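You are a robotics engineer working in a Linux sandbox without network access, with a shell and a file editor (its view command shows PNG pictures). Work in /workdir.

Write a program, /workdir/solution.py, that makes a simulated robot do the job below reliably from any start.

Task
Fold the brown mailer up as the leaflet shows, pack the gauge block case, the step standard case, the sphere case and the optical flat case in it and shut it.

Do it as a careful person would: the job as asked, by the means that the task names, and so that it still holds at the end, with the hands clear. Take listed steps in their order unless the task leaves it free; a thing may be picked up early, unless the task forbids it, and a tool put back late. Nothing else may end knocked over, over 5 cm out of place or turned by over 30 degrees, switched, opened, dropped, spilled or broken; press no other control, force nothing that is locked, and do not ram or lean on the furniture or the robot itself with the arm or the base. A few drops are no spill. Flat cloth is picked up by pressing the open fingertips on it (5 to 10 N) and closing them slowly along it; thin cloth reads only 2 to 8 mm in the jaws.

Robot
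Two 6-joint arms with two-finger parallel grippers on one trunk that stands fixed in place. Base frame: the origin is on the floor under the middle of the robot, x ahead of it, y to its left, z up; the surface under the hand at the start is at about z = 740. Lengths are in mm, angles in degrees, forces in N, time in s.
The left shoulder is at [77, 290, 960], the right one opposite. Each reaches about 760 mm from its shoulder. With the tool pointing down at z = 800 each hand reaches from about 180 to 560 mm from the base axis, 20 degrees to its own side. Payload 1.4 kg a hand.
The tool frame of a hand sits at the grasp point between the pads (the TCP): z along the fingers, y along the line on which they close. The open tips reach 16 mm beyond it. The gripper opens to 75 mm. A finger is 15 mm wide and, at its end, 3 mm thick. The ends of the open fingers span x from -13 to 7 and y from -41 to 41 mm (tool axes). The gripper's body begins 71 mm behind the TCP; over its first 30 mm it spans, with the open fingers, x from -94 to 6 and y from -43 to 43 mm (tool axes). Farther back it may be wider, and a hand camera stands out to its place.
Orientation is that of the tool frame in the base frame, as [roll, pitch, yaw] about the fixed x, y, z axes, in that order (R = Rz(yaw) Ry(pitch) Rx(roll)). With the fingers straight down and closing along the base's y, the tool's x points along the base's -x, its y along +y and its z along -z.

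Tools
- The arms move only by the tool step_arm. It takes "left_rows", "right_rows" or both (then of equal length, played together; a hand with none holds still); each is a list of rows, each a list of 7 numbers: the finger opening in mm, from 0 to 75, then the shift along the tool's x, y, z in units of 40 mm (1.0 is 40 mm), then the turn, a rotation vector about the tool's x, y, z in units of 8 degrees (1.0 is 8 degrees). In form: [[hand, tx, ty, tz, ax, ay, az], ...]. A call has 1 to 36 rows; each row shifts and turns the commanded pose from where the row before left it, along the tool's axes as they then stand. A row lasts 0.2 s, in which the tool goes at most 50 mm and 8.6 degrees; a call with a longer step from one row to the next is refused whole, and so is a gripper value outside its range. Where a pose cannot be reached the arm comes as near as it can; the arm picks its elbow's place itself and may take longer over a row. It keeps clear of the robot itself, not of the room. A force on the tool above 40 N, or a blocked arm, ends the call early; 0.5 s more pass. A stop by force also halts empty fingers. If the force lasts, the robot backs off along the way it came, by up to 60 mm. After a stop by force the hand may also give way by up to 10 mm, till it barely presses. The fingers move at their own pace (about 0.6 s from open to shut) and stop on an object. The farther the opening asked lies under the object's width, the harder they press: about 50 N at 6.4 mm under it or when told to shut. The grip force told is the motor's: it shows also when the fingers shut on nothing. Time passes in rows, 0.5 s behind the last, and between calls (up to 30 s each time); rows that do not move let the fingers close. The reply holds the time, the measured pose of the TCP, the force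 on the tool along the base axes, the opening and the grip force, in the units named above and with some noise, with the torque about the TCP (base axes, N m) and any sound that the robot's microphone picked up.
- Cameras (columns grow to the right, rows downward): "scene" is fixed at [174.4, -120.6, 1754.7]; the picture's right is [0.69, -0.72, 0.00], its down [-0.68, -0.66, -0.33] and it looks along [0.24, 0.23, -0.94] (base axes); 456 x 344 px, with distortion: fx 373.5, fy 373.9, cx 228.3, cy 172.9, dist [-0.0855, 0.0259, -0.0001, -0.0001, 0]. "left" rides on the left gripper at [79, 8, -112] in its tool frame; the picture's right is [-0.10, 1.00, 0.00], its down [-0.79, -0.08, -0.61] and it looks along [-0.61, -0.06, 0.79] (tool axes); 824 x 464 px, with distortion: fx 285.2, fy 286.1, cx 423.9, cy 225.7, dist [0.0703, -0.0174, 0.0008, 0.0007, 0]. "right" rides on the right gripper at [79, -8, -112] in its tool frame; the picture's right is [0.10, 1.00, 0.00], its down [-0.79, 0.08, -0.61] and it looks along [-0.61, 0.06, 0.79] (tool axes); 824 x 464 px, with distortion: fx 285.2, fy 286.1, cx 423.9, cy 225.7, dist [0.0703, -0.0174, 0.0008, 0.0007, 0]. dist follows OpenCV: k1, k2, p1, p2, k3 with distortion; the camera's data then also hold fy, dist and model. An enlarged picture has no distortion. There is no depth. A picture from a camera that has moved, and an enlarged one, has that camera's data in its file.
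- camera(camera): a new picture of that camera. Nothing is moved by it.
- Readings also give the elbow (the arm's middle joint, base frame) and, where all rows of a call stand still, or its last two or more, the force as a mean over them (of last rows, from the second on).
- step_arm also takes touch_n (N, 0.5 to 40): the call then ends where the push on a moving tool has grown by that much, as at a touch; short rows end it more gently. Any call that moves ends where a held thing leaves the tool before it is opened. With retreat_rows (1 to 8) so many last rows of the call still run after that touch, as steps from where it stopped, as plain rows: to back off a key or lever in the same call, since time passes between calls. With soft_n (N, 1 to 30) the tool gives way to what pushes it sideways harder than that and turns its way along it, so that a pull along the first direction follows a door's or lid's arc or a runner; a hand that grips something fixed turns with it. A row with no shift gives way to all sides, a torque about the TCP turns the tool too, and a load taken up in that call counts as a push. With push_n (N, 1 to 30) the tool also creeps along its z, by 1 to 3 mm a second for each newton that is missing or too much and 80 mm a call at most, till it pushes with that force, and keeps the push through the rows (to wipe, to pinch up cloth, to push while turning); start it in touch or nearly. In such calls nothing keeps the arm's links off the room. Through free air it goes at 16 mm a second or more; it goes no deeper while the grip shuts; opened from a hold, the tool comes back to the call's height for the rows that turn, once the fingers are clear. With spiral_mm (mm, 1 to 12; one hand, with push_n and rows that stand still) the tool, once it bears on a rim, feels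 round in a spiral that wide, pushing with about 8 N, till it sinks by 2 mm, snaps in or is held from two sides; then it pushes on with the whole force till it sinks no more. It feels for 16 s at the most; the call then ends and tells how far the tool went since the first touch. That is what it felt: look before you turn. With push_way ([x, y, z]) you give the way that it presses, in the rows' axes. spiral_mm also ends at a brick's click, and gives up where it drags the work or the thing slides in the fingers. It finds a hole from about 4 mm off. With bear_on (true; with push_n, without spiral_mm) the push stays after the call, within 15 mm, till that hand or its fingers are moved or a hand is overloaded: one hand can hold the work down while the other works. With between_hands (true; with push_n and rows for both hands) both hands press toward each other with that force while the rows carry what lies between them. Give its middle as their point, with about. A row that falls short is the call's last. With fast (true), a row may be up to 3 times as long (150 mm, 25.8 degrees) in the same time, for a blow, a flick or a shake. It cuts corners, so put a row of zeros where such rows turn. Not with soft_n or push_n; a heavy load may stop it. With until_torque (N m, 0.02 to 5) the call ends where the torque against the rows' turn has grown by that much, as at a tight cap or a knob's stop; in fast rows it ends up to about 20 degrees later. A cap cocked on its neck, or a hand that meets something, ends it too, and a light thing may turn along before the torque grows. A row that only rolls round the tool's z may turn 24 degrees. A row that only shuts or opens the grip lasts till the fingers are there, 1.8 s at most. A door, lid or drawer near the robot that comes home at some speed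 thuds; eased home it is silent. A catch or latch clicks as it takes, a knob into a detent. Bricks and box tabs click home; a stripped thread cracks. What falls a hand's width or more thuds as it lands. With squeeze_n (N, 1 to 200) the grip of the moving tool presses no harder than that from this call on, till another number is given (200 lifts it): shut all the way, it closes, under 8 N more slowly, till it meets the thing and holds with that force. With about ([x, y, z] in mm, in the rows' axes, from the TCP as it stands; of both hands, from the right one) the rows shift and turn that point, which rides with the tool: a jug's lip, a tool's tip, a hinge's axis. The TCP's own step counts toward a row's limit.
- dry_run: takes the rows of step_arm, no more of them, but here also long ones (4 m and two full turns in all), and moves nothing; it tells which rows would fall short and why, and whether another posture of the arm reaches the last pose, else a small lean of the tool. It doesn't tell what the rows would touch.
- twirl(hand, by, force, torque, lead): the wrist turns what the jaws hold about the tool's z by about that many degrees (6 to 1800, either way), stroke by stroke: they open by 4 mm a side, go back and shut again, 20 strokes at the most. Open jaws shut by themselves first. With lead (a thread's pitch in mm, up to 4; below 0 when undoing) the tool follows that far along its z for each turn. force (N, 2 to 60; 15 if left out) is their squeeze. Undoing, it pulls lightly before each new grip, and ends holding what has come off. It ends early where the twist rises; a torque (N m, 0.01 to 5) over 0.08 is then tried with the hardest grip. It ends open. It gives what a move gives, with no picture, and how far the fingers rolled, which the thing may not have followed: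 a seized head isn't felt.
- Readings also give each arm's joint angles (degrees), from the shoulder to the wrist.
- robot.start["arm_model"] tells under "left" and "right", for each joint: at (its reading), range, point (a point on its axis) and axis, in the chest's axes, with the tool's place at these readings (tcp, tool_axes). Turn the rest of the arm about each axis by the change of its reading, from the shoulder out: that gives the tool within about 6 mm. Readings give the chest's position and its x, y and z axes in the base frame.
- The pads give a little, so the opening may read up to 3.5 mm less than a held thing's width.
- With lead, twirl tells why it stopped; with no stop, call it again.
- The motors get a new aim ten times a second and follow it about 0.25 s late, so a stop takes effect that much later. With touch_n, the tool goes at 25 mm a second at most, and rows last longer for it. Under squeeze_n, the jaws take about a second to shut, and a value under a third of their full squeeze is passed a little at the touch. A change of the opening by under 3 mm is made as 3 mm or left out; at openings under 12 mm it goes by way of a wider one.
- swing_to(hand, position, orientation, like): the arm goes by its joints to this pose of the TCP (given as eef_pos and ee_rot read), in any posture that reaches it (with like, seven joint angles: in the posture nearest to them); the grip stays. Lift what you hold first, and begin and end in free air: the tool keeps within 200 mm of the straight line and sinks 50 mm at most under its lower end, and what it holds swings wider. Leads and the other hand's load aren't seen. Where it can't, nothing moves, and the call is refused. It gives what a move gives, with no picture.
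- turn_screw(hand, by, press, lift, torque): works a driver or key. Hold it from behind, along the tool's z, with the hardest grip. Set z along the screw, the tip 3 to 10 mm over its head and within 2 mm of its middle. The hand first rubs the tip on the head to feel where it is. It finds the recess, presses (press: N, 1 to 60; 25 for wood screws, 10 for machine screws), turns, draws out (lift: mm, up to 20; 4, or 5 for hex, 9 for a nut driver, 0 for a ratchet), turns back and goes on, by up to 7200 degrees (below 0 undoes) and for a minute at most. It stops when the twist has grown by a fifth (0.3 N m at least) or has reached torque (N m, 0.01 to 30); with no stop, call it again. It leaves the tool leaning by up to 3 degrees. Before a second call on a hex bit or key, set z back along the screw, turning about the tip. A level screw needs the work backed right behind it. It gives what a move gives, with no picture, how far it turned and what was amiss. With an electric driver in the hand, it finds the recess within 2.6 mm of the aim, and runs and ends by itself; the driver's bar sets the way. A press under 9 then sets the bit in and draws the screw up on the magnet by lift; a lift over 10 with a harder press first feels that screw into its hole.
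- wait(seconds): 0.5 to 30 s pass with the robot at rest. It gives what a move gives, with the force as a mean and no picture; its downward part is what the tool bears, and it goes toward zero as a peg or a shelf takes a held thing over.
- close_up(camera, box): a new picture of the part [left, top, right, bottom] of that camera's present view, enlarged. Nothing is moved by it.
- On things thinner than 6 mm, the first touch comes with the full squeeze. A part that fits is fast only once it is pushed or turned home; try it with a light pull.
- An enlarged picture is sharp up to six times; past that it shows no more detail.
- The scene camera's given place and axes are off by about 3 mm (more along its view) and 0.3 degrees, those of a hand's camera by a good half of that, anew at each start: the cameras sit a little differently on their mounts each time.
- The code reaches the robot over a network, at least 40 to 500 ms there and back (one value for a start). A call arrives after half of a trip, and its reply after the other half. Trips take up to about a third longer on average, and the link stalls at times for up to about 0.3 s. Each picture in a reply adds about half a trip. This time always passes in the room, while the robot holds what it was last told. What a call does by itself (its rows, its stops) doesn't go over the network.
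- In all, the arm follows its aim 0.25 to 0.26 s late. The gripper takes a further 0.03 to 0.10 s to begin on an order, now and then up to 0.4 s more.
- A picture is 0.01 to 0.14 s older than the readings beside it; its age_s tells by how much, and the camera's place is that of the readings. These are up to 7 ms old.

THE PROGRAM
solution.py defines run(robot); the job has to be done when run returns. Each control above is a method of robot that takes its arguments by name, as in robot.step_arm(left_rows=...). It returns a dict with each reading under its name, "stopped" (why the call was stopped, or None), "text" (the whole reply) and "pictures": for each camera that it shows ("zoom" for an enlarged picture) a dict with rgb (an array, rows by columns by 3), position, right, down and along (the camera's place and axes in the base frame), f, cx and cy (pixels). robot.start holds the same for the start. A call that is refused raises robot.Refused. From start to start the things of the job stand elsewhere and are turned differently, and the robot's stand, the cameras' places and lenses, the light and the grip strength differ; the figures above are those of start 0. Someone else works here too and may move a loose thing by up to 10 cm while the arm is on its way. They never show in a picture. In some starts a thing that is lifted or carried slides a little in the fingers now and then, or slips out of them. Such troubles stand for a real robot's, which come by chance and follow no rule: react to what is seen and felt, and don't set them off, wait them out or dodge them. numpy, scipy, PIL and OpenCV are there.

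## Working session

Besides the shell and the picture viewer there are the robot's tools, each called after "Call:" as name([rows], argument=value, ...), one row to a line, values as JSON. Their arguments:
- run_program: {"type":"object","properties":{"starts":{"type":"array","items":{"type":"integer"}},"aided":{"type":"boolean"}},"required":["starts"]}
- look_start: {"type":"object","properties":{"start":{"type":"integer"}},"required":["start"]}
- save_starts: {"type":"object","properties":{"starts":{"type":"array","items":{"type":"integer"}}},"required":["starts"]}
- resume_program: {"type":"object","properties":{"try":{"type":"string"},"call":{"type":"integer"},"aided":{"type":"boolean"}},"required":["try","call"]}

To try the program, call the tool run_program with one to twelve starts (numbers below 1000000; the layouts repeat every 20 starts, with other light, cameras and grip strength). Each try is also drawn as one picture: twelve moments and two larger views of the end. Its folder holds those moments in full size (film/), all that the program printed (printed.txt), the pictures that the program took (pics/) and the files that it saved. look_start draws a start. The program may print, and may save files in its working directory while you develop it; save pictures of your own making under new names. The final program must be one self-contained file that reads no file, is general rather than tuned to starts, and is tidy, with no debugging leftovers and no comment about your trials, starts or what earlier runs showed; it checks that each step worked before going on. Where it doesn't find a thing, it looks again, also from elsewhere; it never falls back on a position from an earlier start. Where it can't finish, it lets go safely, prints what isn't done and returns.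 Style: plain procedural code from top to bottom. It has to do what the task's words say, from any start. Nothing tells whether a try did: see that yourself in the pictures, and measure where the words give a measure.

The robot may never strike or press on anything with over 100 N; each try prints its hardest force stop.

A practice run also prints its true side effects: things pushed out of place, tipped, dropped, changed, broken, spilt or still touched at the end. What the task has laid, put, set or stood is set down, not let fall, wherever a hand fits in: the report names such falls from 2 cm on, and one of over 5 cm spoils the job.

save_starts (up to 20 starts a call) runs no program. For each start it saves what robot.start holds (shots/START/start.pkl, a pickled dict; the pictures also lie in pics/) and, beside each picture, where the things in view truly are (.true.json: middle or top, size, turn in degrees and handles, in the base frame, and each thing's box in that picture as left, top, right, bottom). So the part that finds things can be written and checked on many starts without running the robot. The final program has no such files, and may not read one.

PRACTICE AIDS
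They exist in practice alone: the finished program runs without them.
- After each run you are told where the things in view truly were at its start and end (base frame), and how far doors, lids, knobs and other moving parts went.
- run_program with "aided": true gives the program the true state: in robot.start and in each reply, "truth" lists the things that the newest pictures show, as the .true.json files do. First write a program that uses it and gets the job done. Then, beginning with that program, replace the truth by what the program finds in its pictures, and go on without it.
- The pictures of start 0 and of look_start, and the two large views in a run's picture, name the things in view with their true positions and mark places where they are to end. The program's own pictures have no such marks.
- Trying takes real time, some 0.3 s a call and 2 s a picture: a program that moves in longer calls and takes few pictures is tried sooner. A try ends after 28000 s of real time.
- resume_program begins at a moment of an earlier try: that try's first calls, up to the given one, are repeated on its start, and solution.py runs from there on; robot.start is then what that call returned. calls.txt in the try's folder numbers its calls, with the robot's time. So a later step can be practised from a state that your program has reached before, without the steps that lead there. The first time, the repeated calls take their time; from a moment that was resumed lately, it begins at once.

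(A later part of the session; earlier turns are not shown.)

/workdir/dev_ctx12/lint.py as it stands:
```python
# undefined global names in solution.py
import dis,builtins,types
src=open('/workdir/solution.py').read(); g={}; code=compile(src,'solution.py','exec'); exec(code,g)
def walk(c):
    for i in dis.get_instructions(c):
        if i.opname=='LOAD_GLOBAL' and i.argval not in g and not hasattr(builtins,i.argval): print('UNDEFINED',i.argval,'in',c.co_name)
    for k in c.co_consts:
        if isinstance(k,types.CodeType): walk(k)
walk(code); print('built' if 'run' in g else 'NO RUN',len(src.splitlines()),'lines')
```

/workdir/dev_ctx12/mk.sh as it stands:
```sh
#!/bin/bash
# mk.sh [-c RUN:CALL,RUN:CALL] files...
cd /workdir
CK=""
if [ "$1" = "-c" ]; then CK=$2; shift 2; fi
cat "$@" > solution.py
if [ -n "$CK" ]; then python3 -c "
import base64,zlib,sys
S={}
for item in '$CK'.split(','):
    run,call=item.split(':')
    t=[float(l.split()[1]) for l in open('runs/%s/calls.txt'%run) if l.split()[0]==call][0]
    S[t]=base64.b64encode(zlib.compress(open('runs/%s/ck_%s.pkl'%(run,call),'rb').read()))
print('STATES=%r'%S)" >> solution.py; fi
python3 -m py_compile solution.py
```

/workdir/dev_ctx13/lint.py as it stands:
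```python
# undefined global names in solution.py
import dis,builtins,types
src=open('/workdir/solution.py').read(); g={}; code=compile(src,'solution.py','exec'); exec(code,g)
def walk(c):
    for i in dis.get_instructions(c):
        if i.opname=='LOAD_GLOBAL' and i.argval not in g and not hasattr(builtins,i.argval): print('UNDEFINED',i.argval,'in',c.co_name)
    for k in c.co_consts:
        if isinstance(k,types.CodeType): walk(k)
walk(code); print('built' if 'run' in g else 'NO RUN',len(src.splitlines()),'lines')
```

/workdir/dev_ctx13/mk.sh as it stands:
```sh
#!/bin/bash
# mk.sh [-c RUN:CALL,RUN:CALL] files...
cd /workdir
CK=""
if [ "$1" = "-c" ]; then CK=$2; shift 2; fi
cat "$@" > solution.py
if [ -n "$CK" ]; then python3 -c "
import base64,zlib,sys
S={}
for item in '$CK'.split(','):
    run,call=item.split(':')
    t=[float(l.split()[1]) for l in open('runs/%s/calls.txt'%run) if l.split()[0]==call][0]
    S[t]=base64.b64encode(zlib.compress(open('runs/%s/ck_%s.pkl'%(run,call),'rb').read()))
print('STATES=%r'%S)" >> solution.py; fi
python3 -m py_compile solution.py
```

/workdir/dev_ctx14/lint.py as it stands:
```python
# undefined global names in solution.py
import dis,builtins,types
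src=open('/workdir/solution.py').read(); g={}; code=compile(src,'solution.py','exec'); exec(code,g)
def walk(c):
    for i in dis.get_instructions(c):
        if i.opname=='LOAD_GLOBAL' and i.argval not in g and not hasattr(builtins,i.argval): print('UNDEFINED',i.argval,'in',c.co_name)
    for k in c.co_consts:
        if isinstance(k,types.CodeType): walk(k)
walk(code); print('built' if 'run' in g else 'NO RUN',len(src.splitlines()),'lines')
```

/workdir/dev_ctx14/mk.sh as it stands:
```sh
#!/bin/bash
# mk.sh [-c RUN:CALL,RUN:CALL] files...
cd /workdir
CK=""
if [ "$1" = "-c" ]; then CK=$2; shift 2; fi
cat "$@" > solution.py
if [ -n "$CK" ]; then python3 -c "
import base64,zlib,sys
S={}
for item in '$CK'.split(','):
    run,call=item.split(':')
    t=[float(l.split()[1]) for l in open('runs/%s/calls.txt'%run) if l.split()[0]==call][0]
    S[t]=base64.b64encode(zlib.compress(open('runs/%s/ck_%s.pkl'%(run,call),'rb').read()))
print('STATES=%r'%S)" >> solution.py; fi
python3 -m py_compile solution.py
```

```bash
cd /workdir && dev/mk.sh dev/p[0-9].py && python3 dev/lint.py && wc -l solution.py && grep -n -i -E "truth|open\(|pickle|print\(|debug|TODO|trial" solution.py; awk 'length>140' solution.py | wc -l; python3 - <<'E'
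import ast,collections
src=open('/workdir/solution.py').read(); t=ast.parse(src)
names=[n.name for n in t.body if isinstance(n,(ast.FunctionDef,ast.ClassDef))]
cnt=collections.Counter(n.id for n in ast.walk(t) if isinstance(n,ast.Name))
print('unused',[n for n in names if cnt[n]==0]); print('dups',[n for n,c in collections.Counter(names).items() if c>1])
consts=[x.id for n in t.body if isinstance(n,ast.Assign) for tt in n.targets for x in ast.walk(tt) if isinstance(x,ast.Name)]
print('unused consts',[c for c in consts if cnt[c]<2])
E
cp solution.py final_v1.py; md5sum solution.py
```

```text
built 1959 lines
1959 solution.py
1956:            print(f'Stopped: {trouble}. Not done:', ', '.join(name for name, *_ in STEPS[number:]))
1959:    print('The mailer is folded, packed and shut.')
1
unused ['run']
dups []
unused consts []
e165ebbaf08fcb1799eb0610aa746b13  solution.py
```

Call:
run_program(starts=[100,101,102,103,104,105,106,107,118,119,110,111], aided=false)

```text
start 100: the program ran to its end; ended at 1667 s after 879 calls; force stops 0; side effects: none; picture: runs/090_start100/film.png
truly, at the start (base frame, mm): brown mailer middle [403.0, 18.0, 741.0], turned -92.0 degrees; gauge block case middle [297.0, 298.0, 750.0], turned -86.0 degrees; brown mailer inside top [407.0, 18.0, 743.0], turned -92.0 degrees; step standard case middle [411.0, 315.0, 749.0], turned 153.0 degrees; sphere case middle [566.0, -237.0, 752.0], turned 96.0 degrees; optical flat case middle [372.0, -298.0, 749.0], turned -82.0 degrees; brown mailer right inner wall middle [395.0, -163.0, 741.0], turned to 0.0 degrees (shut 90.0, open 0.0); brown mailer left front ear middle [326.0, 130.0, 741.0], turned to -0.0 degrees (shut 90.0, open 0.0); brown mailer right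 wall top middle [397.0, -132.0, 741.0], turned to 0.0 degrees (shut 90.0, open 0.0); brown mailer right outer wall middle [398.0, -99.0, 741.0], turned to -0.0 degrees (shut 90.0, open 0.0); brown mailer front wall middle [321.0, 22.0, 741.0], turned to 0.0 degrees (shut 90.0, open 0.0); brown mailer left outer wall middle [408.0, 136.0, 741.0], turned to -0.0 degrees (shut 90.0, open 0.0); brown mailer right front ear middle [317.0, -87.0, 741.0], turned to -0.0 degrees (shut 90.0, open 0.0); brown mailer left wall top middle [410.0, 168.0, 741.0], turned to 0.0 degrees (shut 90.0, open 0.0); brown mailer right back ear middle [480.0, -94.0, 741.0], turned to 0.0 degrees (shut 90.0, open 0.0); brown mailer left inner wall middle [411.0, 200.0, 741.0], turned to 0.0 degrees (shut 90.0, open 0.0)
truly, at the end (base frame, mm): brown mailer left wall top middle [408.0, 68.0, 800.0], turned to 82.4 degrees (shut 90.0, open 0.0); brown mailer right wall top middle [408.0, -103.0, 800.0], turned to 81.9 degrees (shut 90.0, open 0.0); brown mailer left outer wall middle [408.0, 71.0, 771.0], turned to 89.6 degrees (shut 90.0, open 0.0); brown mailer right outer wall middle [408.0, -106.0, 771.0], turned to 89.6 degrees (shut 90.0, open 0.0); brown mailer left inner wall middle [408.0, 64.0, 772.0], turned to 96.9 degrees (shut 90.0, open 0.0); brown mailer right lid wing middle [409.0, -95.0, 776.0], turned to 89.0 degrees (shut 90.0, open 0.0); brown mailer left lid wing middle [409.0, 58.0, 776.0], turned to 93.8 degrees (shut 90.0, open 0.0); brown mailer right inner wall middle [408.0, -99.0, 772.0], turned to 97.4 degrees (shut 90.0, open 0.0); brown mailer lid middle [409.0, -17.0, 797.0], turned to 91.5 degrees (shut 90.0, open 0.0); blue lens middle [365.0, -420.0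, 750.0], turned -90.0 degrees; red stop ring middle [445.0, -420.0, 750.0], turned -90.0 degrees; brown mailer front wall middle [354.0, -17.0, 770.0], turned to 89.3 degrees (shut 90.0, open 0.0); brown mailer tuck flap middle [357.0, -17.0, 769.0], turned to 88.1 degrees (shut 90.0, open 0.0); brown mailer back wall middle [462.0, -18.0, 771.0], turned to 91.1 degrees (shut 90.0, open 0.0); probe hood middle [535.0, -420.0, 772.0], turned -90.0 degrees; scratched gold lens middle [345.0, -500.0, 750.0], turned -90.0 degrees
truly, parts that move: brown mailer right inner wall turns from 90 (shut) to 0 (open) degrees: 0 at the start, -7.9 to 111.1 on the way, 97.4 at the end; brown mailer left front ear turns from 90 (shut) to 0 (open) degrees: -0 at the start, -8.8 to 150.1 on the way, 89.5 at the end; brown mailer right wall top turns from 90 (shut) to 0 (open) degrees: 0 at the start, -0.3 to 107.3 on the way, 81.9 at the end; brown mailer right outer wall turns from 90 (shut) to 0 (open) degrees: -0 at the start, -0 to 90.8 on the way, 89.6 at the end; brown mailer front wall turns from 90 (shut) to 0 (open) degrees: 0 at the start, 0 to 138.2 on the way, 89.3 at the end; brown mailer left outer wall turns from 90 (shut) to 0 (open) degrees: -0 at the start, -0.1 to 90.4 on the way, 89.6 at the end; brown mailer right front ear turns from 90 (shut) to 0 (open) degrees: -0 at the start, -6.8 to 148.4 on the way, 89.5 at the end; brown mailer left wall top turns from 90 (shut) to 0 (open) degrees: 0 at the start, -0.2 to 99.9 on the way, 82.4 at the end
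The mailer is folded, packed and shut.

start 101: the program ran to its end; ended at 1831 s after 831 calls; force stops 0; side effects: none; picture: runs/090_start101/film.png
truly, at the start (base frame, mm): brown mailer middle [343.0, 46.0, 741.0], turned -88.0 degrees; gauge block case middle [347.0, 321.0, 750.0], turned 68.0 degrees; brown mailer inside top [347.0, 46.0, 743.0], turned -88.0 degrees; step standard case middle [446.0, 356.0, 749.0], turned -26.0 degrees; sphere case middle [340.0, -231.0, 752.0], turned -42.0 degrees; optical flat case middle [547.0, -231.0, 749.0], turned 130.0 degrees; brown mailer left wall top middle [338.0, 196.0, 741.0], turned to 0.0 degrees (shut 90.0, open 0.0); brown mailer left inner wall middle [336.0, 228.0, 741.0], turned to 0.0 degrees (shut 90.0, open 0.0); brown mailer left outer wall middle [339.0, 164.0, 741.0], turned to -0.0 degrees (shut 90.0, open 0.0); brown mailer left back ear middle [421.0, 158.0, 741.0], turned to 0.0 degrees (shut 90.0, open 0.0); brown mailer left front ear middle [258.0, 152.0, 741.0], turned to -0.0 degrees (shut 90.0, open 0.0); brown mailer right front ear middle [266.0, -65.0, 741.0], turned to -0.0 degrees (shut 90.0, open 0.0); brown mailer back wall middle [426.0, 49.0, 741.0], turned to -0.0 degrees (shut 90.0, open 0.0); brown mailer left lid wing middle [505.0, 151.0, 741.0], turned to 0.0 degrees (shut 90.0, open 0.0); brown mailer front wall middle [261.0, 43.0, 741.0], turned to 0.0 degrees (shut 90.0, open 0.0); brown mailer right wall top middle [349.0, -103.0, 741.0], turned to 0.0 degrees (shut 90.0, open 0.0)
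truly, at the end (base frame, mm): brown mailer right wall top middle [409.0, -90.0, 800.0], turned to 90.2 degrees (shut 90.0, open 0.0); brown mailer left wall top middle [412.0, 81.0, 799.0], turned to 90.8 degrees (shut 90.0, open 0.0); brown mailer right outer wall middle [409.0, -93.0, 771.0], turned to 89.5 degrees (shut 90.0, open 0.0); brown mailer left outer wall middle [412.0, 84.0, 771.0], turned to 89.5 degrees (shut 90.0, open 0.0); brown mailer right inner wall middle [409.0, -86.0, 771.0], turned to 89.7 degrees (shut 90.0, open 0.0); brown mailer right lid wing middle [410.0, -79.0, 776.0], turned to 95.6 degrees (shut 90.0, open 0.0); brown mailer left lid wing middle [413.0, 72.0, 776.0], turned to 91.1 degrees (shut 90.0, open 0.0); brown mailer left inner wall middle [412.0, 77.0, 771.0], turned to 88.4 degrees (shut 90.0, open 0.0); brown mailer lid middle [411.0, -4.0, 797.0], turned to 91.5 degrees (shut 90.0, open 0.0); brown mailer front wall middle [356.0, -3.0, 770.0], turned to 89.4 degrees (shut 90.0, open 0.0); brown mailer tuck flap middle [359.0, -3.0, 769.0], turned to 88.1 degrees (shut 90.0, open 0.0); brown mailer back wall middle [464.0, -5.0, 771.0], turned to 91.0 degrees (shut 90.0, open 0.0); probe hood middle [485.0, -470.0, 772.0], turned -90.0 degrees; red stop ring middle [395.0, -470.0, 750.0], turned -90.0 degrees; leaflet middle [746.0, 10.0, 873.0], turned -90.0 degrees
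truly, parts that move: brown mailer left wall top turns from 90 (shut) to 0 (open) degrees: 0 at the start, -0.2 to 104.1 on the way, 90.8 at the end; brown mailer left inner wall turns from 90 (shut) to 0 (open) degrees: 0 at the start, -7.1 to 110.8 on the way, 88.4 at the end; brown mailer left outer wall turns from 90 (shut) to 0 (open) degrees: -0 at the start, -0 to 90.4 on the way, 89.5 at the end; brown mailer left back ear turns from 90 (shut) to 0 (open) degrees: 0 at the start, -11.3 to 152.6 on the way, 89.5 at the end; brown mailer left front ear turns from 90 (shut) to 0 (open) degrees: -0 at the start, -9.6 to 141.7 on the way, 89.5 at the end; brown mailer right front ear turns from 90 (shut) to 0 (open) degrees: -0 at the start, -6.7 to 155.1 on the way, 89.5 at the end; brown mailer back wall turns from 90 (shut) to 0 (open) degrees: -0 at the start, -0 to 139.7 on the way, 91 at the end; brown mailer left lid wing turns from 90 (shut) to 0 (open) degrees: 0 at the start, -17.2 to 160.9 on the way, 91.1 at the end
The mailer is folded, packed and shut.

start 102: the program ran to its end; ended at 1586 s after 868 calls; force stops 0; side effects: none; picture: runs/090_start102/film.png
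truly, at the start (base frame, mm): brown mailer middle [463.0, 101.0, 741.0], turned -83.0 degrees; gauge block case middle [345.0, 267.0, 750.0], turned 139.0 degrees; brown mailer inside top [467.0, 101.0, 743.0], turned -83.0 degrees; step standard case middle [524.0, 384.0, 749.0], turned 92.0 degrees; sphere case middle [443.0, -165.0, 752.0], turned 70.0 degrees; optical flat case middle [645.0, -184.0, 749.0], turned 129.0 degrees; brown mailer left front ear middle [368.0, 198.0, 741.0], turned to -0.0 degrees (shut 90.0, open 0.0); brown mailer left inner wall middle [440.0, 281.0, 741.0], turned to 0.0 degrees (shut 90.0, open 0.0); brown mailer left wall top middle [444.0, 250.0, 741.0], turned to 0.0 degrees (shut 90.0, open 0.0); brown mailer left outer wall middle [448.0, 217.0, 741.0], turned to -0.0 degrees (shut 90.0, open 0.0); brown mailer front wall middle [381.0, 91.0, 741.0], turned to 0.0 degrees (shut 90.0, open 0.0); brown mailer left back ear middle [530.0, 219.0, 741.0], turned to 0.0 degrees (shut 90.0, open 0.0); blue lens middle [415.0, -420.0, 750.0], turned -90.0 degrees; scratched gold lens middle [395.0, -500.0, 750.0], turned -90.0 degrees; brown mailer back wall middle [545.0, 111.0, 741.0], turned to -0.0 degrees (shut 90.0, open 0.0); red stop ring middle [495.0, -420.0, 750.0], turned -90.0 degrees
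truly, at the end (base frame, mm): brown mailer left wall top middle [401.0, 111.0, 800.0], turned to 80.6 degrees (shut 90.0, open 0.0); brown mailer right wall top middle [400.0, -60.0, 800.0], turned to 80.7 degrees (shut 90.0, open 0.0); brown mailer left outer wall middle [401.0, 114.0, 771.0], turned to 89.6 degrees (shut 90.0, open 0.0); brown mailer right outer wall middle [400.0, -63.0, 771.0], turned to 89.6 degrees (shut 90.0, open 0.0); brown mailer left lid wing middle [402.0, 103.0, 776.0], turned to 89.0 degrees (shut 90.0, open 0.0); brown mailer left inner wall middle [401.0, 107.0, 772.0], turned to 98.6 degrees (shut 90.0, open 0.0); brown mailer right lid wing middle [401.0, -51.0, 776.0], turned to 91.9 degrees (shut 90.0, open 0.0); brown mailer right inner wall middle [400.0, -56.0, 772.0], turned to 98.5 degrees (shut 90.0, open 0.0); brown mailer lid middle [401.0, 26.0, 797.0], turned to 91.3 degrees (shut 90.0, open 0.0); brown mailer front wall middle [346.0, 26.0, 770.0], turned to 89.1 degrees (shut 90.0, open 0.0); brown mailer tuck flap middle [349.0, 26.0, 769.0], turned to 88.3 degrees (shut 90.0, open 0.0); brown mailer back wall middle [454.0, 25.0, 771.0], turned to 91.3 degrees (shut 90.0, open 0.0); blue lens middle [415.0, -420.0, 750.0], turned -90.0 degrees; red stop ring middle [495.0, -420.0, 750.0], turned -90.0 degrees; probe hood middle [585.0, -420.0, 772.0], turned -90.0 degrees; scratched gold lens middle [395.0, -500.0, 750.0], turned -90.0 degrees
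truly, parts that move: brown mailer left front ear turns from 90 (shut) to 0 (open) degrees: -0 at the start, -10.4 to 150.3 on the way, 89.5 at the end; brown mailer left inner wall turns from 90 (shut) to 0 (open) degrees: 0 at the start, -12.2 to 109.2 on the way, 98.6 at the end; brown mailer left wall top turns from 90 (shut) to 0 (open) degrees: 0 at the start, -0.2 to 99.8 on the way, 80.6 at the end; brown mailer left outer wall turns from 90 (shut) to 0 (open) degrees: -0 at the start, -0.1 to 90.4 on the way, 89.6 at the end; brown mailer front wall turns from 90 (shut) to 0 (open) degrees: 0 at the start, 0 to 139 on the way, 89.1 at the end; brown mailer left back ear turns from 90 (shut) to 0 (open) degrees: 0 at the start, -9.8 to 148.7 on the way, 89.5 at the end; brown mailer back wall turns from 90 (shut) to 0 (open) degrees: -0 at the start, -0 to 139.2 on the way, 91.3 at the end; brown mailer left lid wing turns from 90 (shut) to 0 (open) degrees: 0 at the start, 0 to 148.5 on the way, 89 at the end
The mailer is folded, packed and shut.

start 103: the program ran to its end; ended at 1470 s after 800 calls; force stops 0; side effects: none; picture: runs/090_start103/film.png
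truly, at the start (base frame, mm): brown mailer middle [445.0, 115.0, 741.0], turned -96.0 degrees; gauge block case middle [659.0, 395.0, 750.0], turned -16.0 degrees; brown mailer inside top [449.0, 115.0, 743.0], turned -96.0 degrees; step standard case middle [413.0, 425.0, 749.0], turned -99.0 degrees; sphere case middle [526.0, -109.0, 752.0], turned -178.0 degrees; optical flat case middle [415.0, -254.0, 749.0], turned -116.0 degrees; brown mailer right front ear middle [353.0, 16.0, 741.0], turned to -0.0 degrees (shut 90.0, open 0.0); brown mailer right inner wall middle [426.0, -66.0, 741.0], turned to 0.0 degrees (shut 90.0, open 0.0); brown mailer right wall top middle [429.0, -34.0, 741.0], turned to 0.0 degrees (shut 90.0, open 0.0); brown mailer left front ear middle [376.0, 232.0, 741.0], turned to -0.0 degrees (shut 90.0, open 0.0); brown mailer right outer wall middle [433.0, -2.0, 741.0], turned to -0.0 degrees (shut 90.0, open 0.0); brown mailer front wall middle [363.0, 124.0, 741.0], turned to 0.0 degrees (shut 90.0, open 0.0); brown mailer left wall top middle [461.0, 264.0, 741.0], turned to 0.0 degrees (shut 90.0, open 0.0); brown mailer left inner wall middle [465.0, 296.0, 741.0], turned to 0.0 degrees (shut 90.0, open 0.0); brown mailer left outer wall middle [458.0, 232.0, 741.0], turned to -0.0 degrees (shut 90.0, open 0.0); brown mailer right back ear middle [515.0, -2.0, 741.0], turned to 0.0 degrees (shut 90.0, open 0.0)
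truly, at the end (base frame, mm): brown mailer right wall top middle [418.0, -100.0, 799.0], turned to 91.7 degrees (shut 90.0, open 0.0); brown mailer left wall top middle [408.0, 70.0, 800.0], turned to 84.5 degrees (shut 90.0, open 0.0); brown mailer right outer wall middle [418.0, -104.0, 771.0], turned to 89.5 degrees (shut 90.0, open 0.0); brown mailer right lid wing middle [418.0, -90.0, 776.0], turned to 95.3 degrees (shut 90.0, open 0.0); brown mailer right inner wall middle [418.0, -97.0, 771.0], turned to 88.1 degrees (shut 90.0, open 0.0); brown mailer left outer wall middle [408.0, 73.0, 771.0], turned to 89.6 degrees (shut 90.0, open 0.0); brown mailer left lid wing middle [409.0, 62.0, 776.0], turned to 89.2 degrees (shut 90.0, open 0.0); brown mailer left inner wall middle [408.0, 66.0, 772.0], turned to 95.3 degrees (shut 90.0, open 0.0); blue lens middle [415.0, -370.0, 750.0], turned -90.0 degrees; brown mailer lid middle [413.0, -15.0, 797.0], turned to 91.4 degrees (shut 90.0, open 0.0); red stop ring middle [495.0, -370.0, 750.0], turned -90.0 degrees; brown mailer front wall middle [359.0, -18.0, 770.0], turned to 89.3 degrees (shut 90.0, open 0.0); brown mailer tuck flap middle [362.0, -18.0, 769.0], turned to 88.2 degrees (shut 90.0, open 0.0); brown mailer back wall middle [466.0, -12.0, 771.0], turned to 91.1 degrees (shut 90.0, open 0.0); probe hood middle [585.0, -370.0, 772.0], turned -90.0 degrees; scratched gold lens middle [395.0, -450.0, 750.0], turned -90.0 degrees
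truly, parts that move: brown mailer right front ear turns from 90 (shut) to 0 (open) degrees: -0 at the start, -7.1 to 153.5 on the way, 89.5 at the end; brown mailer right inner wall turns from 90 (shut) to 0 (open) degrees: 0 at the start, -5.6 to 112.9 on the way, 88.1 at the end; brown mailer right wall top turns from 90 (shut) to 0 (open) degrees: 0 at the start, -0.3 to 104.3 on the way, 91.7 at the end; brown mailer left front ear turns from 90 (shut) to 0 (open) degrees: -0 at the start, -9.4 to 144.6 on the way, 89.5 at the end; brown mailer right outer wall turns from 90 (shut) to 0 (open) degrees: -0 at the start, -0.1 to 91.1 on the way, 89.5 at the end; brown mailer front wall turns from 90 (shut) to 0 (open) degrees: 0 at the start, 0 to 138.3 on the way, 89.3 at the end; brown mailer left wall top turns from 90 (shut) to 0 (open) degrees: 0 at the start, -0.3 to 107.6 on the way, 84.5 at the end; brown mailer left inner wall turns from 90 (shut) to 0 (open) degrees: 0 at the start, -9.3 to 112.7 on the way, 95.3 at the end
The mailer is folded, packed and shut.

start 104: the program ran to its end; ended at 1568 s after 858 calls; force stops 0; side effects: none; picture: runs/090_start104/film.png
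truly, at the start (base frame, mm): brown mailer middle [409.0, 10.0, 741.0], turned -88.0 degrees; gauge block case middle [370.0, 354.0, 750.0], turned 110.0 degrees; brown mailer inside top [413.0, 10.0, 743.0], turned -88.0 degrees; step standard case middle [445.0, 392.0, 749.0], turned 45.0 degrees; sphere case middle [321.0, -342.0, 752.0], turned 1.0 degrees; optical flat case middle [535.0, -208.0, 749.0], turned -69.0 degrees; brown mailer right front ear middle [332.0, -102.0, 741.0], turned to -0.0 degrees (shut 90.0, open 0.0); brown mailer right outer wall middle [414.0, -108.0, 741.0], turned to -0.0 degrees (shut 90.0, open 0.0); brown mailer right wall top middle [415.0, -140.0, 741.0], turned to 0.0 degrees (shut 90.0, open 0.0); brown mailer front wall middle [326.0, 6.0, 741.0], turned to 0.0 degrees (shut 90.0, open 0.0); brown mailer right inner wall middle [417.0, -172.0, 741.0], turned to 0.0 degrees (shut 90.0, open 0.0); brown mailer left front ear middle [323.0, 115.0, 741.0], turned to -0.0 degrees (shut 90.0, open 0.0); brown mailer left wall top middle [403.0, 160.0, 741.0], turned to 0.0 degrees (shut 90.0, open 0.0); brown mailer left outer wall middle [404.0, 127.0, 741.0], turned to -0.0 degrees (shut 90.0, open 0.0); brown mailer left inner wall middle [401.0, 191.0, 741.0], turned to 0.0 degrees (shut 90.0, open 0.0); brown mailer right back ear middle [495.0, -95.0, 741.0], turned to 0.0 degrees (shut 90.0, open 0.0)
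truly, at the end (base frame, mm): brown mailer right wall top middle [400.0, -100.0, 800.0], turned to 88.2 degrees (shut 90.0, open 0.0); brown mailer left wall top middle [394.0, 70.0, 800.0], turned to 84.3 degrees (shut 90.0, open 0.0); brown mailer right outer wall middle [401.0, -104.0, 771.0], turned to 89.5 degrees (shut 90.0, open 0.0); brown mailer left outer wall middle [394.0, 73.0, 771.0], turned to 89.5 degrees (shut 90.0, open 0.0); brown mailer right lid wing middle [401.0, -91.0, 776.0], turned to 92.4 degrees (shut 90.0, open 0.0); brown mailer right inner wall middle [400.0, -97.0, 771.0], turned to 91.1 degrees (shut 90.0, open 0.0); brown mailer left inner wall middle [394.0, 66.0, 772.0], turned to 94.9 degrees (shut 90.0, open 0.0); brown mailer left lid wing middle [395.0, 60.0, 776.0], turned to 94.1 degrees (shut 90.0, open 0.0); brown mailer lid middle [398.0, -15.0, 797.0], turned to 91.3 degrees (shut 90.0, open 0.0); blue lens middle [365.0, -420.0, 750.0], turned -90.0 degrees; brown mailer front wall middle [343.0, -17.0, 770.0], turned to 89.2 degrees (shut 90.0, open 0.0); brown mailer tuck flap middle [346.0, -17.0, 769.0], turned to 88.2 degrees (shut 90.0, open 0.0); red stop ring middle [445.0, -420.0, 750.0], turned -90.0 degrees; brown mailer back wall middle [451.0, -13.0, 771.0], turned to 91.2 degrees (shut 90.0, open 0.0); probe hood middle [535.0, -420.0, 772.0], turned -90.0 degrees; scratched gold lens middle [345.0, -500.0, 750.0], turned -90.0 degrees
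truly, parts that move: brown mailer right front ear turns from 90 (shut) to 0 (open) degrees: -0 at the start, -8 to 152.2 on the way, 89.5 at the end; brown mailer right outer wall turns from 90 (shut) to 0 (open) degrees: -0 at the start, -0 to 91.2 on the way, 89.5 at the end; brown mailer right wall top turns from 90 (shut) to 0 (open) degrees: 0 at the start, -0.2 to 103.1 on the way, 88.2 at the end; brown mailer front wall turns from 90 (shut) to 0 (open) degrees: 0 at the start, 0 to 138.6 on the way, 89.2 at the end; brown mailer right inner wall turns from 90 (shut) to 0 (open) degrees: 0 at the start, -6.5 to 112.5 on the way, 91.1 at the end; brown mailer left front ear turns from 90 (shut) to 0 (open) degrees: -0 at the start, -10.5 to 154.6 on the way, 89.5 at the end; brown mailer left wall top turns from 90 (shut) to 0 (open) degrees: 0 at the start, -0.3 to 107.5 on the way, 84.3 at the end; brown mailer left outer wall turns from 90 (shut) to 0 (open) degrees: -0 at the start, -0 to 90.4 on the way, 89.5 at the end
The mailer is folded, packed and shut.

start 105: the program ran to its end; ended at 1778 s after 847 calls; force stops 0; side effects: none; picture: runs/090_start105/film.png
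truly, at the start (base frame, mm): brown mailer middle [375.0, 67.0, 741.0], turned -94.0 degrees; gauge block case middle [394.0, 355.0, 750.0], turned -175.0 degrees; brown mailer inside top [379.0, 67.0, 743.0], turned -94.0 degrees; step standard case middle [292.0, 260.0, 749.0], turned -97.0 degrees; sphere case middle [601.0, -185.0, 752.0], turned 36.0 degrees; optical flat case middle [516.0, -161.0, 749.0], turned 13.0 degrees; scratched gold lens middle [345.0, -500.0, 750.0], turned -90.0 degrees; blue lens middle [365.0, -420.0, 750.0], turned -90.0 degrees; brown mailer left outer wall middle [384.0, 184.0, 741.0], turned to -0.0 degrees (shut 90.0, open 0.0); brown mailer left wall top middle [386.0, 217.0, 741.0], turned to 0.0 degrees (shut 90.0, open 0.0); brown mailer left front ear middle [302.0, 182.0, 741.0], turned to -0.0 degrees (shut 90.0, open 0.0); brown mailer left inner wall middle [389.0, 248.0, 741.0], turned to 0.0 degrees (shut 90.0, open 0.0); red stop ring middle [445.0, -420.0, 750.0], turned -90.0 degrees; brown mailer left back ear middle [465.0, 169.0, 741.0], turned to 0.0 degrees (shut 90.0, open 0.0); brown mailer front wall middle [293.0, 73.0, 741.0], turned to 0.0 degrees (shut 90.0, open 0.0); probe hood middle [535.0, -420.0, 772.0], turned -90.0 degrees
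truly, at the end (base frame, mm): brown mailer left wall top middle [414.0, 80.0, 800.0], turned to 82.0 degrees (shut 90.0, open 0.0); brown mailer right wall top middle [411.0, -90.0, 800.0], turned to 81.8 degrees (shut 90.0, open 0.0); brown mailer left outer wall middle [414.0, 83.0, 771.0], turned to 89.6 degrees (shut 90.0, open 0.0); brown mailer left inner wall middle [414.0, 76.0, 772.0], turned to 97.3 degrees (shut 90.0, open 0.0); brown mailer left lid wing middle [415.0, 71.0, 776.0], turned to 93.8 degrees (shut 90.0, open 0.0); brown mailer right outer wall middle [411.0, -94.0, 771.0], turned to 89.6 degrees (shut 90.0, open 0.0); brown mailer right lid wing middle [412.0, -82.0, 776.0], turned to 91.0 degrees (shut 90.0, open 0.0); brown mailer right inner wall middle [411.0, -86.0, 772.0], turned to 97.4 degrees (shut 90.0, open 0.0); brown mailer lid middle [413.0, -5.0, 797.0], turned to 91.5 degrees (shut 90.0, open 0.0); brown mailer front wall middle [358.0, -4.0, 770.0], turned to 89.4 degrees (shut 90.0, open 0.0); brown mailer tuck flap middle [361.0, -4.0, 769.0], turned to 88.1 degrees (shut 90.0, open 0.0); blue lens middle [365.0, -420.0, 750.0], turned -90.0 degrees; red stop ring middle [445.0, -420.0, 750.0], turned -90.0 degrees; brown mailer back wall middle [466.0, -6.0, 771.0], turned to 91.0 degrees (shut 90.0, open 0.0); probe hood middle [535.0, -420.0, 772.0], turned -90.0 degrees; scratched gold lens middle [345.0, -500.0, 750.0], turned -90.0 degrees
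truly, parts that move: brown mailer left outer wall turns from 90 (shut) to 0 (open) degrees: -0 at the start, -0 to 90.4 on the way, 89.6 at the end; brown mailer left wall top turns from 90 (shut) to 0 (open) degrees: 0 at the start, -0.3 to 103.2 on the way, 82 at the end; brown mailer left front ear turns from 90 (shut) to 0 (open) degrees: -0 at the start, -9.5 to 151.2 on the way, 89.5 at the end; brown mailer left inner wall turns from 90 (shut) to 0 (open) degrees: 0 at the start, -8.7 to 109 on the way, 97.3 at the end; brown mailer left back ear turns from 90 (shut) to 0 (open) degrees: 0 at the start, -10.8 to 147.6 on the way, 89.5 at the end; brown mailer front wall turns from 90 (shut) to 0 (open) degrees: 0 at the start, 0 to 138.1 on the way, 89.4 at the end; brown mailer right inner wall turns from 90 (shut) to 0 (open) degrees: 0 at the start, -0.5 to 110.4 on the way, 97.4 at the end; brown mailer back wall turns from 90 (shut) to 0 (open) degrees: -0 at the start, -0 to 139.4 on the way, 91 at the end
The mailer is folded, packed and shut.

start 106: the program ran to its end; ended at 1536 s after 827 calls; force stops 1, the hardest at 40 N; side effects: none; picture: runs/090_start106/film.png
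truly, at the start (base frame, mm): brown mailer middle [351.0, 21.0, 741.0], turned -90.0 degrees; gauge block case middle [380.0, 365.0, 750.0], turned 48.0 degrees; brown mailer inside top [355.0, 21.0, 743.0], turned -90.0 degrees; step standard case middle [498.0, 205.0, 749.0], turned 1.0 degrees; sphere case middle [339.0, -367.0, 752.0], turned -59.0 degrees; optical flat case middle [455.0, -236.0, 749.0], turned 98.0 degrees; blue lens middle [315.0, -470.0, 750.0], turned -90.0 degrees; scratched gold lens middle [295.0, -550.0, 750.0], turned -90.0 degrees; brown mailer left front ear middle [271.0, 130.0, 741.0], turned to -0.0 degrees (shut 90.0, open 0.0); red stop ring middle [395.0, -470.0, 750.0], turned -90.0 degrees; brown mailer left outer wall middle [352.0, 138.0, 741.0], turned to -0.0 degrees (shut 90.0, open 0.0); brown mailer left wall top middle [353.0, 171.0, 741.0], turned to 0.0 degrees (shut 90.0, open 0.0); brown mailer left inner wall middle [353.0, 202.0, 741.0], turned to 0.0 degrees (shut 90.0, open 0.0); brown mailer front wall middle [269.0, 22.0, 741.0], turned to 0.0 degrees (shut 90.0, open 0.0); probe hood middle [485.0, -470.0, 772.0], turned -90.0 degrees; brown mailer left back ear middle [434.0, 129.0, 741.0], turned to 0.0 degrees (shut 90.0, open 0.0)
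truly, at the end (base frame, mm): brown mailer left wall top middle [406.0, 86.0, 800.0], turned to 86.0 degrees (shut 90.0, open 0.0); brown mailer right wall top middle [403.0, -84.0, 800.0], turned to 81.9 degrees (shut 90.0, open 0.0); brown mailer left outer wall middle [406.0, 89.0, 771.0], turned to 89.5 degrees (shut 90.0, open 0.0); brown mailer right outer wall middle [403.0, -88.0, 771.0], turned to 89.6 degrees (shut 90.0, open 0.0); brown mailer left lid wing middle [406.0, 77.0, 776.0], turned to 91.6 degrees (shut 90.0, open 0.0); brown mailer left inner wall middle [406.0, 82.0, 771.0], turned to 93.5 degrees (shut 90.0, open 0.0); brown mailer right lid wing middle [404.0, -76.0, 776.0], turned to 91.5 degrees (shut 90.0, open 0.0); brown mailer right inner wall middle [403.0, -81.0, 772.0], turned to 97.3 degrees (shut 90.0, open 0.0); brown mailer lid middle [404.0, 1.0, 797.0], turned to 91.2 degrees (shut 90.0, open 0.0); brown mailer front wall middle [350.0, 2.0, 770.0], turned to 89.2 degrees (shut 90.0, open 0.0); brown mailer tuck flap middle [353.0, 2.0, 769.0], turned to 88.3 degrees (shut 90.0, open 0.0); brown mailer back wall middle [458.0, 0.0, 771.0], turned to 91.3 degrees (shut 90.0, open 0.0); probe hood middle [485.0, -470.0, 772.0], turned -90.0 degrees; red stop ring middle [395.0, -470.0, 750.0], turned -90.0 degrees; blue lens middle [315.0, -470.0, 750.0], turned -90.0 degrees; scratched gold lens middle [295.0, -550.0, 750.0], turned -90.0 degrees
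truly, parts that move: brown mailer left front ear turns from 90 (shut) to 0 (open) degrees: -0 at the start, -9.6 to 148.8 on the way, 89.5 at the end; brown mailer left outer wall turns from 90 (shut) to 0 (open) degrees: -0 at the start, -0 to 90.4 on the way, 89.5 at the end; brown mailer left wall top turns from 90 (shut) to 0 (open) degrees: 0 at the start, -0.3 to 103.5 on the way, 86 at the end; brown mailer left inner wall turns from 90 (shut) to 0 (open) degrees: 0 at the start, -4 to 111.4 on the way, 93.5 at the end; brown mailer front wall turns from 90 (shut) to 0 (open) degrees: 0 at the start, 0 to 137.9 on the way, 89.2 at the end; brown mailer left back ear turns from 90 (shut) to 0 (open) degrees: 0 at the start, -10.3 to 158.4 on the way, 89.5 at the end; brown mailer right inner wall turns from 90 (shut) to 0 (open) degrees: 0 at the start, -10.2 to 111.8 on the way, 97.3 at the end; brown mailer right wall top turns from 90 (shut) to 0 (open) degrees: 0 at the start, -0.2 to 103.1 on the way, 81.9 at the end
The mailer is folded, packed and shut.

start 107: the program ran to its end; ended at 1587 s after 809 calls; force stops 0; side effects: none; picture: runs/090_start107/film.png
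truly, at the start (base frame, mm): brown mailer middle [309.0, 15.0, 741.0], turned -68.0 degrees; gauge block case middle [275.0, 268.0, 750.0], turned -159.0 degrees; brown mailer inside top [312.0, 16.0, 743.0], turned -68.0 degrees; step standard case middle [410.0, 301.0, 749.0], turned -40.0 degrees; sphere case middle [494.0, -179.0, 752.0], turned 74.0 degrees; optical flat case middle [297.0, -245.0, 749.0], turned 89.0 degrees; brown mailer left back ear middle [343.0, 146.0, 741.0], turned to 0.0 degrees (shut 90.0, open 0.0); brown mailer left lid wing middle [424.0, 168.0, 741.0], turned to 0.0 degrees (shut 90.0, open 0.0); brown mailer left wall top middle [252.0, 154.0, 741.0], turned to 0.0 degrees (shut 90.0, open 0.0); brown mailer left inner wall middle [240.0, 183.0, 741.0], turned to 0.0 degrees (shut 90.0, open 0.0); brown mailer left outer wall middle [264.0, 124.0, 741.0], turned to -0.0 degrees (shut 90.0, open 0.0); brown mailer right outer wall middle [353.0, -94.0, 741.0], turned to -0.0 degrees (shut 90.0, open 0.0); brown mailer right front ear middle [274.0, -117.0, 741.0], turned to -0.0 degrees (shut 90.0, open 0.0); brown mailer right wall top middle [365.0, -124.0, 741.0], turned to 0.0 degrees (shut 90.0, open 0.0); brown mailer right inner wall middle [377.0, -153.0, 741.0], turned to 0.0 degrees (shut 90.0, open 0.0); brown mailer back wall middle [386.0, 46.0, 741.0], turned to -0.0 degrees (shut 90.0, open 0.0)
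truly, at the end (base frame, mm): brown mailer left wall top middle [403.0, 92.0, 800.0], turned to 84.0 degrees (shut 90.0, open 0.0); brown mailer right wall top middle [402.0, -78.0, 800.0], turned to 85.6 degrees (shut 90.0, open 0.0); brown mailer left outer wall middle [403.0, 95.0, 771.0], turned to 89.5 degrees (shut 90.0, open 0.0); brown mailer left lid wing middle [404.0, 84.0, 776.0], turned to 89.0 degrees (shut 90.0, open 0.0); brown mailer right outer wall middle [402.0, -82.0, 771.0], turned to 89.5 degrees (shut 90.0, open 0.0); brown mailer left inner wall middle [403.0, 88.0, 772.0], turned to 95.3 degrees (shut 90.0, open 0.0); brown mailer right lid wing middle [402.0, -70.0, 776.0], turned to 90.7 degrees (shut 90.0, open 0.0); brown mailer right inner wall middle [402.0, -75.0, 772.0], turned to 93.7 degrees (shut 90.0, open 0.0); brown mailer lid middle [403.0, 7.0, 797.0], turned to 91.4 degrees (shut 90.0, open 0.0); brown mailer front wall middle [348.0, 7.0, 770.0], turned to 89.3 degrees (shut 90.0, open 0.0); brown mailer tuck flap middle [351.0, 7.0, 769.0], turned to 88.2 degrees (shut 90.0, open 0.0); brown mailer back wall middle [456.0, 7.0, 771.0], turned to 91.1 degrees (shut 90.0, open 0.0); probe hood middle [435.0, -470.0, 772.0], turned -90.0 degrees; leaflet middle [700.0, 24.0, 873.0], turned -89.0 degrees
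truly, parts that move: brown mailer left back ear turns from 90 (shut) to 0 (open) degrees: 0 at the start, -10.1 to 139.8 on the way, 89.5 at the end; brown mailer left lid wing turns from 90 (shut) to 0 (open) degrees: 0 at the start, -0.7 to 143.9 on the way, 89 at the end; brown mailer left wall top turns from 90 (shut) to 0 (open) degrees: 0 at the start, -0.2 to 107 on the way, 84 at the end; brown mailer left inner wall turns from 90 (shut) to 0 (open) degrees: 0 at the start, -7.9 to 106.9 on the way, 95.3 at the end; brown mailer left outer wall turns from 90 (shut) to 0 (open) degrees: -0 at the start, -0 to 90.4 on the way, 89.5 at the end; brown mailer right outer wall turns from 90 (shut) to 0 (open) degrees: -0 at the start, -0.1 to 91.4 on the way, 89.5 at the end; brown mailer right front ear turns from 90 (shut) to 0 (open) degrees: -0 at the start, -7.2 to 151.6 on the way, 89.5 at the end; brown mailer right wall top turns from 90 (shut) to 0 (open) degrees: 0 at the start, -0.2 to 100.4 on the way, 85.6 at the end
The mailer is folded, packed and shut.

start 118: the program ran to its end; ended at 1733 s after 792 calls; force stops 0; side effects: none; picture: runs/090_start118/film.png
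truly, at the start (base frame, mm): brown mailer middle [391.0, 29.0, 741.0], turned -125.0 degrees; gauge block case middle [359.0, 322.0, 750.0], turned -27.0 degrees; brown mailer inside top [394.0, 27.0, 743.0], turned -125.0 degrees; step standard case middle [520.0, 373.0, 749.0], turned 106.0 degrees; sphere case middle [363.0, -320.0, 752.0], turned 50.0 degrees; optical flat case middle [338.0, -235.0, 749.0], turned -96.0 degrees; brown mailer right wall top middle [304.0, -93.0, 741.0], turned to 0.0 degrees (shut 90.0, open 0.0); brown mailer right inner wall middle [285.0, -119.0, 741.0], turned to 0.0 degrees (shut 90.0, open 0.0); brown mailer right outer wall middle [322.0, -66.0, 741.0], turned to -0.0 degrees (shut 90.0, open 0.0); brown mailer right back ear middle [394.0, -106.0, 741.0], turned to 0.0 degrees (shut 90.0, open 0.0); brown mailer right front ear middle [261.0, -12.0, 741.0], turned to -0.0 degrees (shut 90.0, open 0.0); brown mailer right lid wing middle [468.0, -146.0, 741.0], turned to 0.0 degrees (shut 90.0, open 0.0); brown mailer back wall middle [458.0, -19.0, 741.0], turned to -0.0 degrees (shut 90.0, open 0.0); brown mailer front wall middle [323.0, 77.0, 741.0], turned to 0.0 degrees (shut 90.0, open 0.0); brown mailer left front ear middle [387.0, 165.0, 741.0], turned to -0.0 degrees (shut 90.0, open 0.0); brown mailer lid middle [524.0, -66.0, 741.0], turned to -0.0 degrees (shut 90.0, open 0.0)
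truly, at the end (base frame, mm): brown mailer right wall top middle [381.0, -93.0, 799.0], turned to 90.6 degrees (shut 90.0, open 0.0); brown mailer left wall top middle [396.0, 76.0, 800.0], turned to 89.5 degrees (shut 90.0, open 0.0); brown mailer right outer wall middle [380.0, -97.0, 771.0], turned to 89.6 degrees (shut 90.0, open 0.0); brown mailer right lid wing middle [382.0, -83.0, 776.0], turned to 96.4 degrees (shut 90.0, open 0.0); brown mailer right inner wall middle [381.0, -90.0, 771.0], turned to 89.4 degrees (shut 90.0, open 0.0); brown mailer left outer wall middle [396.0, 80.0, 771.0], turned to 89.5 degrees (shut 90.0, open 0.0); brown mailer left front ear middle [365.0, 79.0, 769.0], turned to 89.5 degrees (shut 90.0, open 0.0); brown mailer left lid wing middle [396.0, 67.0, 776.0], turned to 92.9 degrees (shut 90.0, open 0.0); brown mailer left inner wall middle [396.0, 73.0, 771.0], turned to 90.1 degrees (shut 90.0, open 0.0); brown mailer lid middle [389.0, -8.0, 797.0], turned to 91.3 degrees (shut 90.0, open 0.0); brown mailer back wall middle [441.0, -13.0, 771.0], turned to 91.2 degrees (shut 90.0, open 0.0); brown mailer tuck flap middle [337.0, -4.0, 769.0], turned to 88.2 degrees (shut 90.0, open 0.0); brown mailer front wall middle [334.0, -4.0, 770.0], turned to 89.2 degrees (shut 90.0, open 0.0); red stop ring middle [395.0, -470.0, 750.0], turned -90.0 degrees; probe hood middle [485.0, -470.0, 772.0], turned -90.0 degrees; scratched gold lens middle [295.0, -550.0, 750.0], turned -90.0 degrees
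truly, parts that move: brown mailer right wall top turns from 90 (shut) to 0 (open) degrees: 0 at the start, -0.3 to 103.4 on the way, 90.6 at the end; brown mailer right inner wall turns from 90 (shut) to 0 (open) degrees: 0 at the start, -4.7 to 111.4 on the way, 89.4 at the end; brown mailer right outer wall turns from 90 (shut) to 0 (open) degrees: -0 at the start, -0.1 to 91.5 on the way, 89.6 at the end; brown mailer right back ear turns from 90 (shut) to 0 (open) degrees: 0 at the start, -1.1 to 153.2 on the way, 89.5 at the end; brown mailer right front ear turns from 90 (shut) to 0 (open) degrees: -0 at the start, -7.8 to 158.5 on the way, 89.5 at the end; brown mailer right lid wing turns from 90 (shut) to 0 (open) degrees: 0 at the start, 0 to 166 on the way, 96.4 at the end; brown mailer back wall turns from 90 (shut) to 0 (open) degrees: -0 at the start, -0 to 139.8 on the way, 91.2 at the end; brown mailer front wall turns from 90 (shut) to 0 (open) degrees: 0 at the start, 0 to 138.6 on the way, 89.2 at the end
The mailer is folded, packed and shut.

start 119: the program ran to its end; ended at 1597 s after 789 calls; force stops 1, the hardest at 40 N; side effects: none; picture: runs/090_start119/film.png
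truly, at the start (base frame, mm): brown mailer middle [413.0, -35.0, 741.0], turned -73.0 degrees; gauge block case middle [338.0, 291.0, 750.0], turned -151.0 degrees; brown mailer inside top [417.0, -33.0, 743.0], turned -73.0 degrees; step standard case middle [512.0, 287.0, 749.0], turned 95.0 degrees; sphere case middle [336.0, -367.0, 752.0], turned 172.0 degrees; optical flat case middle [591.0, -293.0, 749.0], turned -133.0 degrees; brown mailer left inner wall middle [361.0, 139.0, 741.0], turned to 0.0 degrees (shut 90.0, open 0.0); brown mailer left wall top middle [371.0, 109.0, 741.0], turned to 0.0 degrees (shut 90.0, open 0.0); brown mailer left outer wall middle [380.0, 78.0, 741.0], turned to -0.0 degrees (shut 90.0, open 0.0); brown mailer left back ear middle [461.0, 93.0, 741.0], turned to 0.0 degrees (shut 90.0, open 0.0); brown mailer left front ear middle [304.0, 46.0, 741.0], turned to -0.0 degrees (shut 90.0, open 0.0); blue lens middle [365.0, -470.0, 750.0], turned -90.0 degrees; brown mailer left lid wing middle [543.0, 107.0, 741.0], turned to 0.0 degrees (shut 90.0, open 0.0); scratched gold lens middle [345.0, -550.0, 750.0], turned -90.0 degrees; brown mailer back wall middle [493.0, -11.0, 741.0], turned to -0.0 degrees (shut 90.0, open 0.0); brown mailer front wall middle [334.0, -58.0, 741.0], turned to 0.0 degrees (shut 90.0, open 0.0)
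truly, at the end (base frame, mm): brown mailer right wall top middle [401.0, -104.0, 800.0], turned to 85.8 degrees (shut 90.0, open 0.0); brown mailer left wall top middle [407.0, 66.0, 800.0], turned to 86.4 degrees (shut 90.0, open 0.0); brown mailer right outer wall middle [401.0, -108.0, 771.0], turned to 89.6 degrees (shut 90.0, open 0.0); brown mailer right inner wall middle [401.0, -101.0, 772.0], turned to 94.3 degrees (shut 90.0, open 0.0); brown mailer left outer wall middle [407.0, 69.0, 771.0], turned to 89.5 degrees (shut 90.0, open 0.0); brown mailer right lid wing middle [402.0, -94.0, 776.0], turned to 95.8 degrees (shut 90.0, open 0.0); brown mailer left lid wing middle [407.0, 56.0, 776.0], turned to 93.6 degrees (shut 90.0, open 0.0); brown mailer left inner wall middle [406.0, 62.0, 771.0], turned to 92.8 degrees (shut 90.0, open 0.0); brown mailer lid middle [404.0, -19.0, 797.0], turned to 91.4 degrees (shut 90.0, open 0.0); brown mailer front wall middle [349.0, -17.0, 770.0], turned to 89.3 degrees (shut 90.0, open 0.0); brown mailer tuck flap middle [352.0, -17.0, 769.0], turned to 88.1 degrees (shut 90.0, open 0.0); brown mailer back wall middle [457.0, -21.0, 771.0], turned to 91.1 degrees (shut 90.0, open 0.0); blue lens middle [365.0, -470.0, 750.0], turned -90.0 degrees; red stop ring middle [445.0, -470.0, 750.0], turned -90.0 degrees; probe hood middle [535.0, -470.0, 772.0], turned -90.0 degrees; scratched gold lens middle [345.0, -550.0, 750.0], turned -90.0 degrees
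truly, parts that move: brown mailer left inner wall turns from 90 (shut) to 0 (open) degrees: 0 at the start, -9.4 to 105.8 on the way, 92.8 at the end; brown mailer left wall top turns from 90 (shut) to 0 (open) degrees: 0 at the start, -0.3 to 106.7 on the way, 86.4 at the end; brown mailer left outer wall turns from 90 (shut) to 0 (open) degrees: -0 at the start, -0.1 to 90.4 on the way, 89.5 at the end; brown mailer left back ear turns from 90 (shut) to 0 (open) degrees: 0 at the start, -10.7 to 147.4 on the way, 89.5 at the end; brown mailer left front ear turns from 90 (shut) to 0 (open) degrees: -0 at the start, -9.4 to 155.5 on the way, 89.5 at the end; brown mailer left lid wing turns from 90 (shut) to 0 (open) degrees: 0 at the start, -0.3 to 156.9 on the way, 93.6 at the end; brown mailer back wall turns from 90 (shut) to 0 (open) degrees: -0 at the start, -0 to 139.7 on the way, 91.1 at the end; brown mailer front wall turns from 90 (shut) to 0 (open) degrees: 0 at the start, 0 to 138.4 on the way, 89.3 at the end
The mailer is folded, packed and shut.

start 110: the program ran to its end; ended at 1748 s after 853 calls; force stops 0; side effects: none; picture: runs/090_start110/film.png
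truly, at the start (base frame, mm): brown mailer middle [424.0, 30.0, 741.0], turned -80.0 degrees; gauge block case middle [631.0, 236.0, 750.0], turned -62.0 degrees; brown mailer inside top [427.0, 31.0, 743.0], turned -80.0 degrees; step standard case middle [306.0, 332.0, 749.0], turned 140.0 degrees; sphere case middle [413.0, -259.0, 752.0], turned -95.0 degrees; optical flat case middle [300.0, -187.0, 749.0], turned -97.0 degrees; brown mailer left inner wall middle [392.0, 209.0, 741.0], turned to 0.0 degrees (shut 90.0, open 0.0); brown mailer left wall top middle [397.0, 178.0, 741.0], turned to 0.0 degrees (shut 90.0, open 0.0); brown mailer left front ear middle [324.0, 123.0, 741.0], turned to -0.0 degrees (shut 90.0, open 0.0); brown mailer left outer wall middle [403.0, 146.0, 741.0], turned to -0.0 degrees (shut 90.0, open 0.0); brown mailer left back ear middle [485.0, 152.0, 741.0], turned to 0.0 degrees (shut 90.0, open 0.0); brown mailer front wall middle [342.0, 16.0, 741.0], turned to 0.0 degrees (shut 90.0, open 0.0); brown mailer right front ear middle [362.0, -91.0, 741.0], turned to -0.0 degrees (shut 90.0, open 0.0); brown mailer back wall middle [505.0, 45.0, 741.0], turned to -0.0 degrees (shut 90.0, open 0.0); brown mailer left lid wing middle [569.0, 156.0, 741.0], turned to 0.0 degrees (shut 90.0, open 0.0); brown mailer right outer wall middle [444.0, -85.0, 741.0], turned to -0.0 degrees (shut 90.0, open 0.0)
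truly, at the end (base frame, mm): brown mailer right wall top middle [394.0, -108.0, 800.0], turned to 86.4 degrees (shut 90.0, open 0.0); brown mailer left wall top middle [409.0, 62.0, 800.0], turned to 88.0 degrees (shut 90.0, open 0.0); brown mailer right outer wall middle [394.0, -111.0, 771.0], turned to 89.6 degrees (shut 90.0, open 0.0); brown mailer right lid wing middle [396.0, -99.0, 776.0], turned to 92.6 degrees (shut 90.0, open 0.0); brown mailer right inner wall middle [395.0, -104.0, 771.0], turned to 93.6 degrees (shut 90.0, open 0.0); brown mailer left outer wall middle [409.0, 65.0, 771.0], turned to 89.5 degrees (shut 90.0, open 0.0); brown mailer left lid wing middle [409.0, 53.0, 776.0], turned to 92.6 degrees (shut 90.0, open 0.0); brown mailer left inner wall middle [409.0, 58.0, 771.0], turned to 91.7 degrees (shut 90.0, open 0.0); brown mailer lid middle [402.0, -23.0, 797.0], turned to 91.3 degrees (shut 90.0, open 0.0); blue lens middle [365.0, -420.0, 750.0], turned -90.0 degrees; brown mailer back wall middle [455.0, -28.0, 771.0], turned to 91.2 degrees (shut 90.0, open 0.0); brown mailer tuck flap middle [351.0, -19.0, 769.0], turned to 88.3 degrees (shut 90.0, open 0.0); brown mailer front wall middle [348.0, -18.0, 770.0], turned to 89.2 degrees (shut 90.0, open 0.0); red stop ring middle [445.0, -420.0, 750.0], turned -90.0 degrees; probe hood middle [535.0, -420.0, 772.0], turned -90.0 degrees; leaflet middle [793.0, 40.0, 873.0], turned -92.0 degrees
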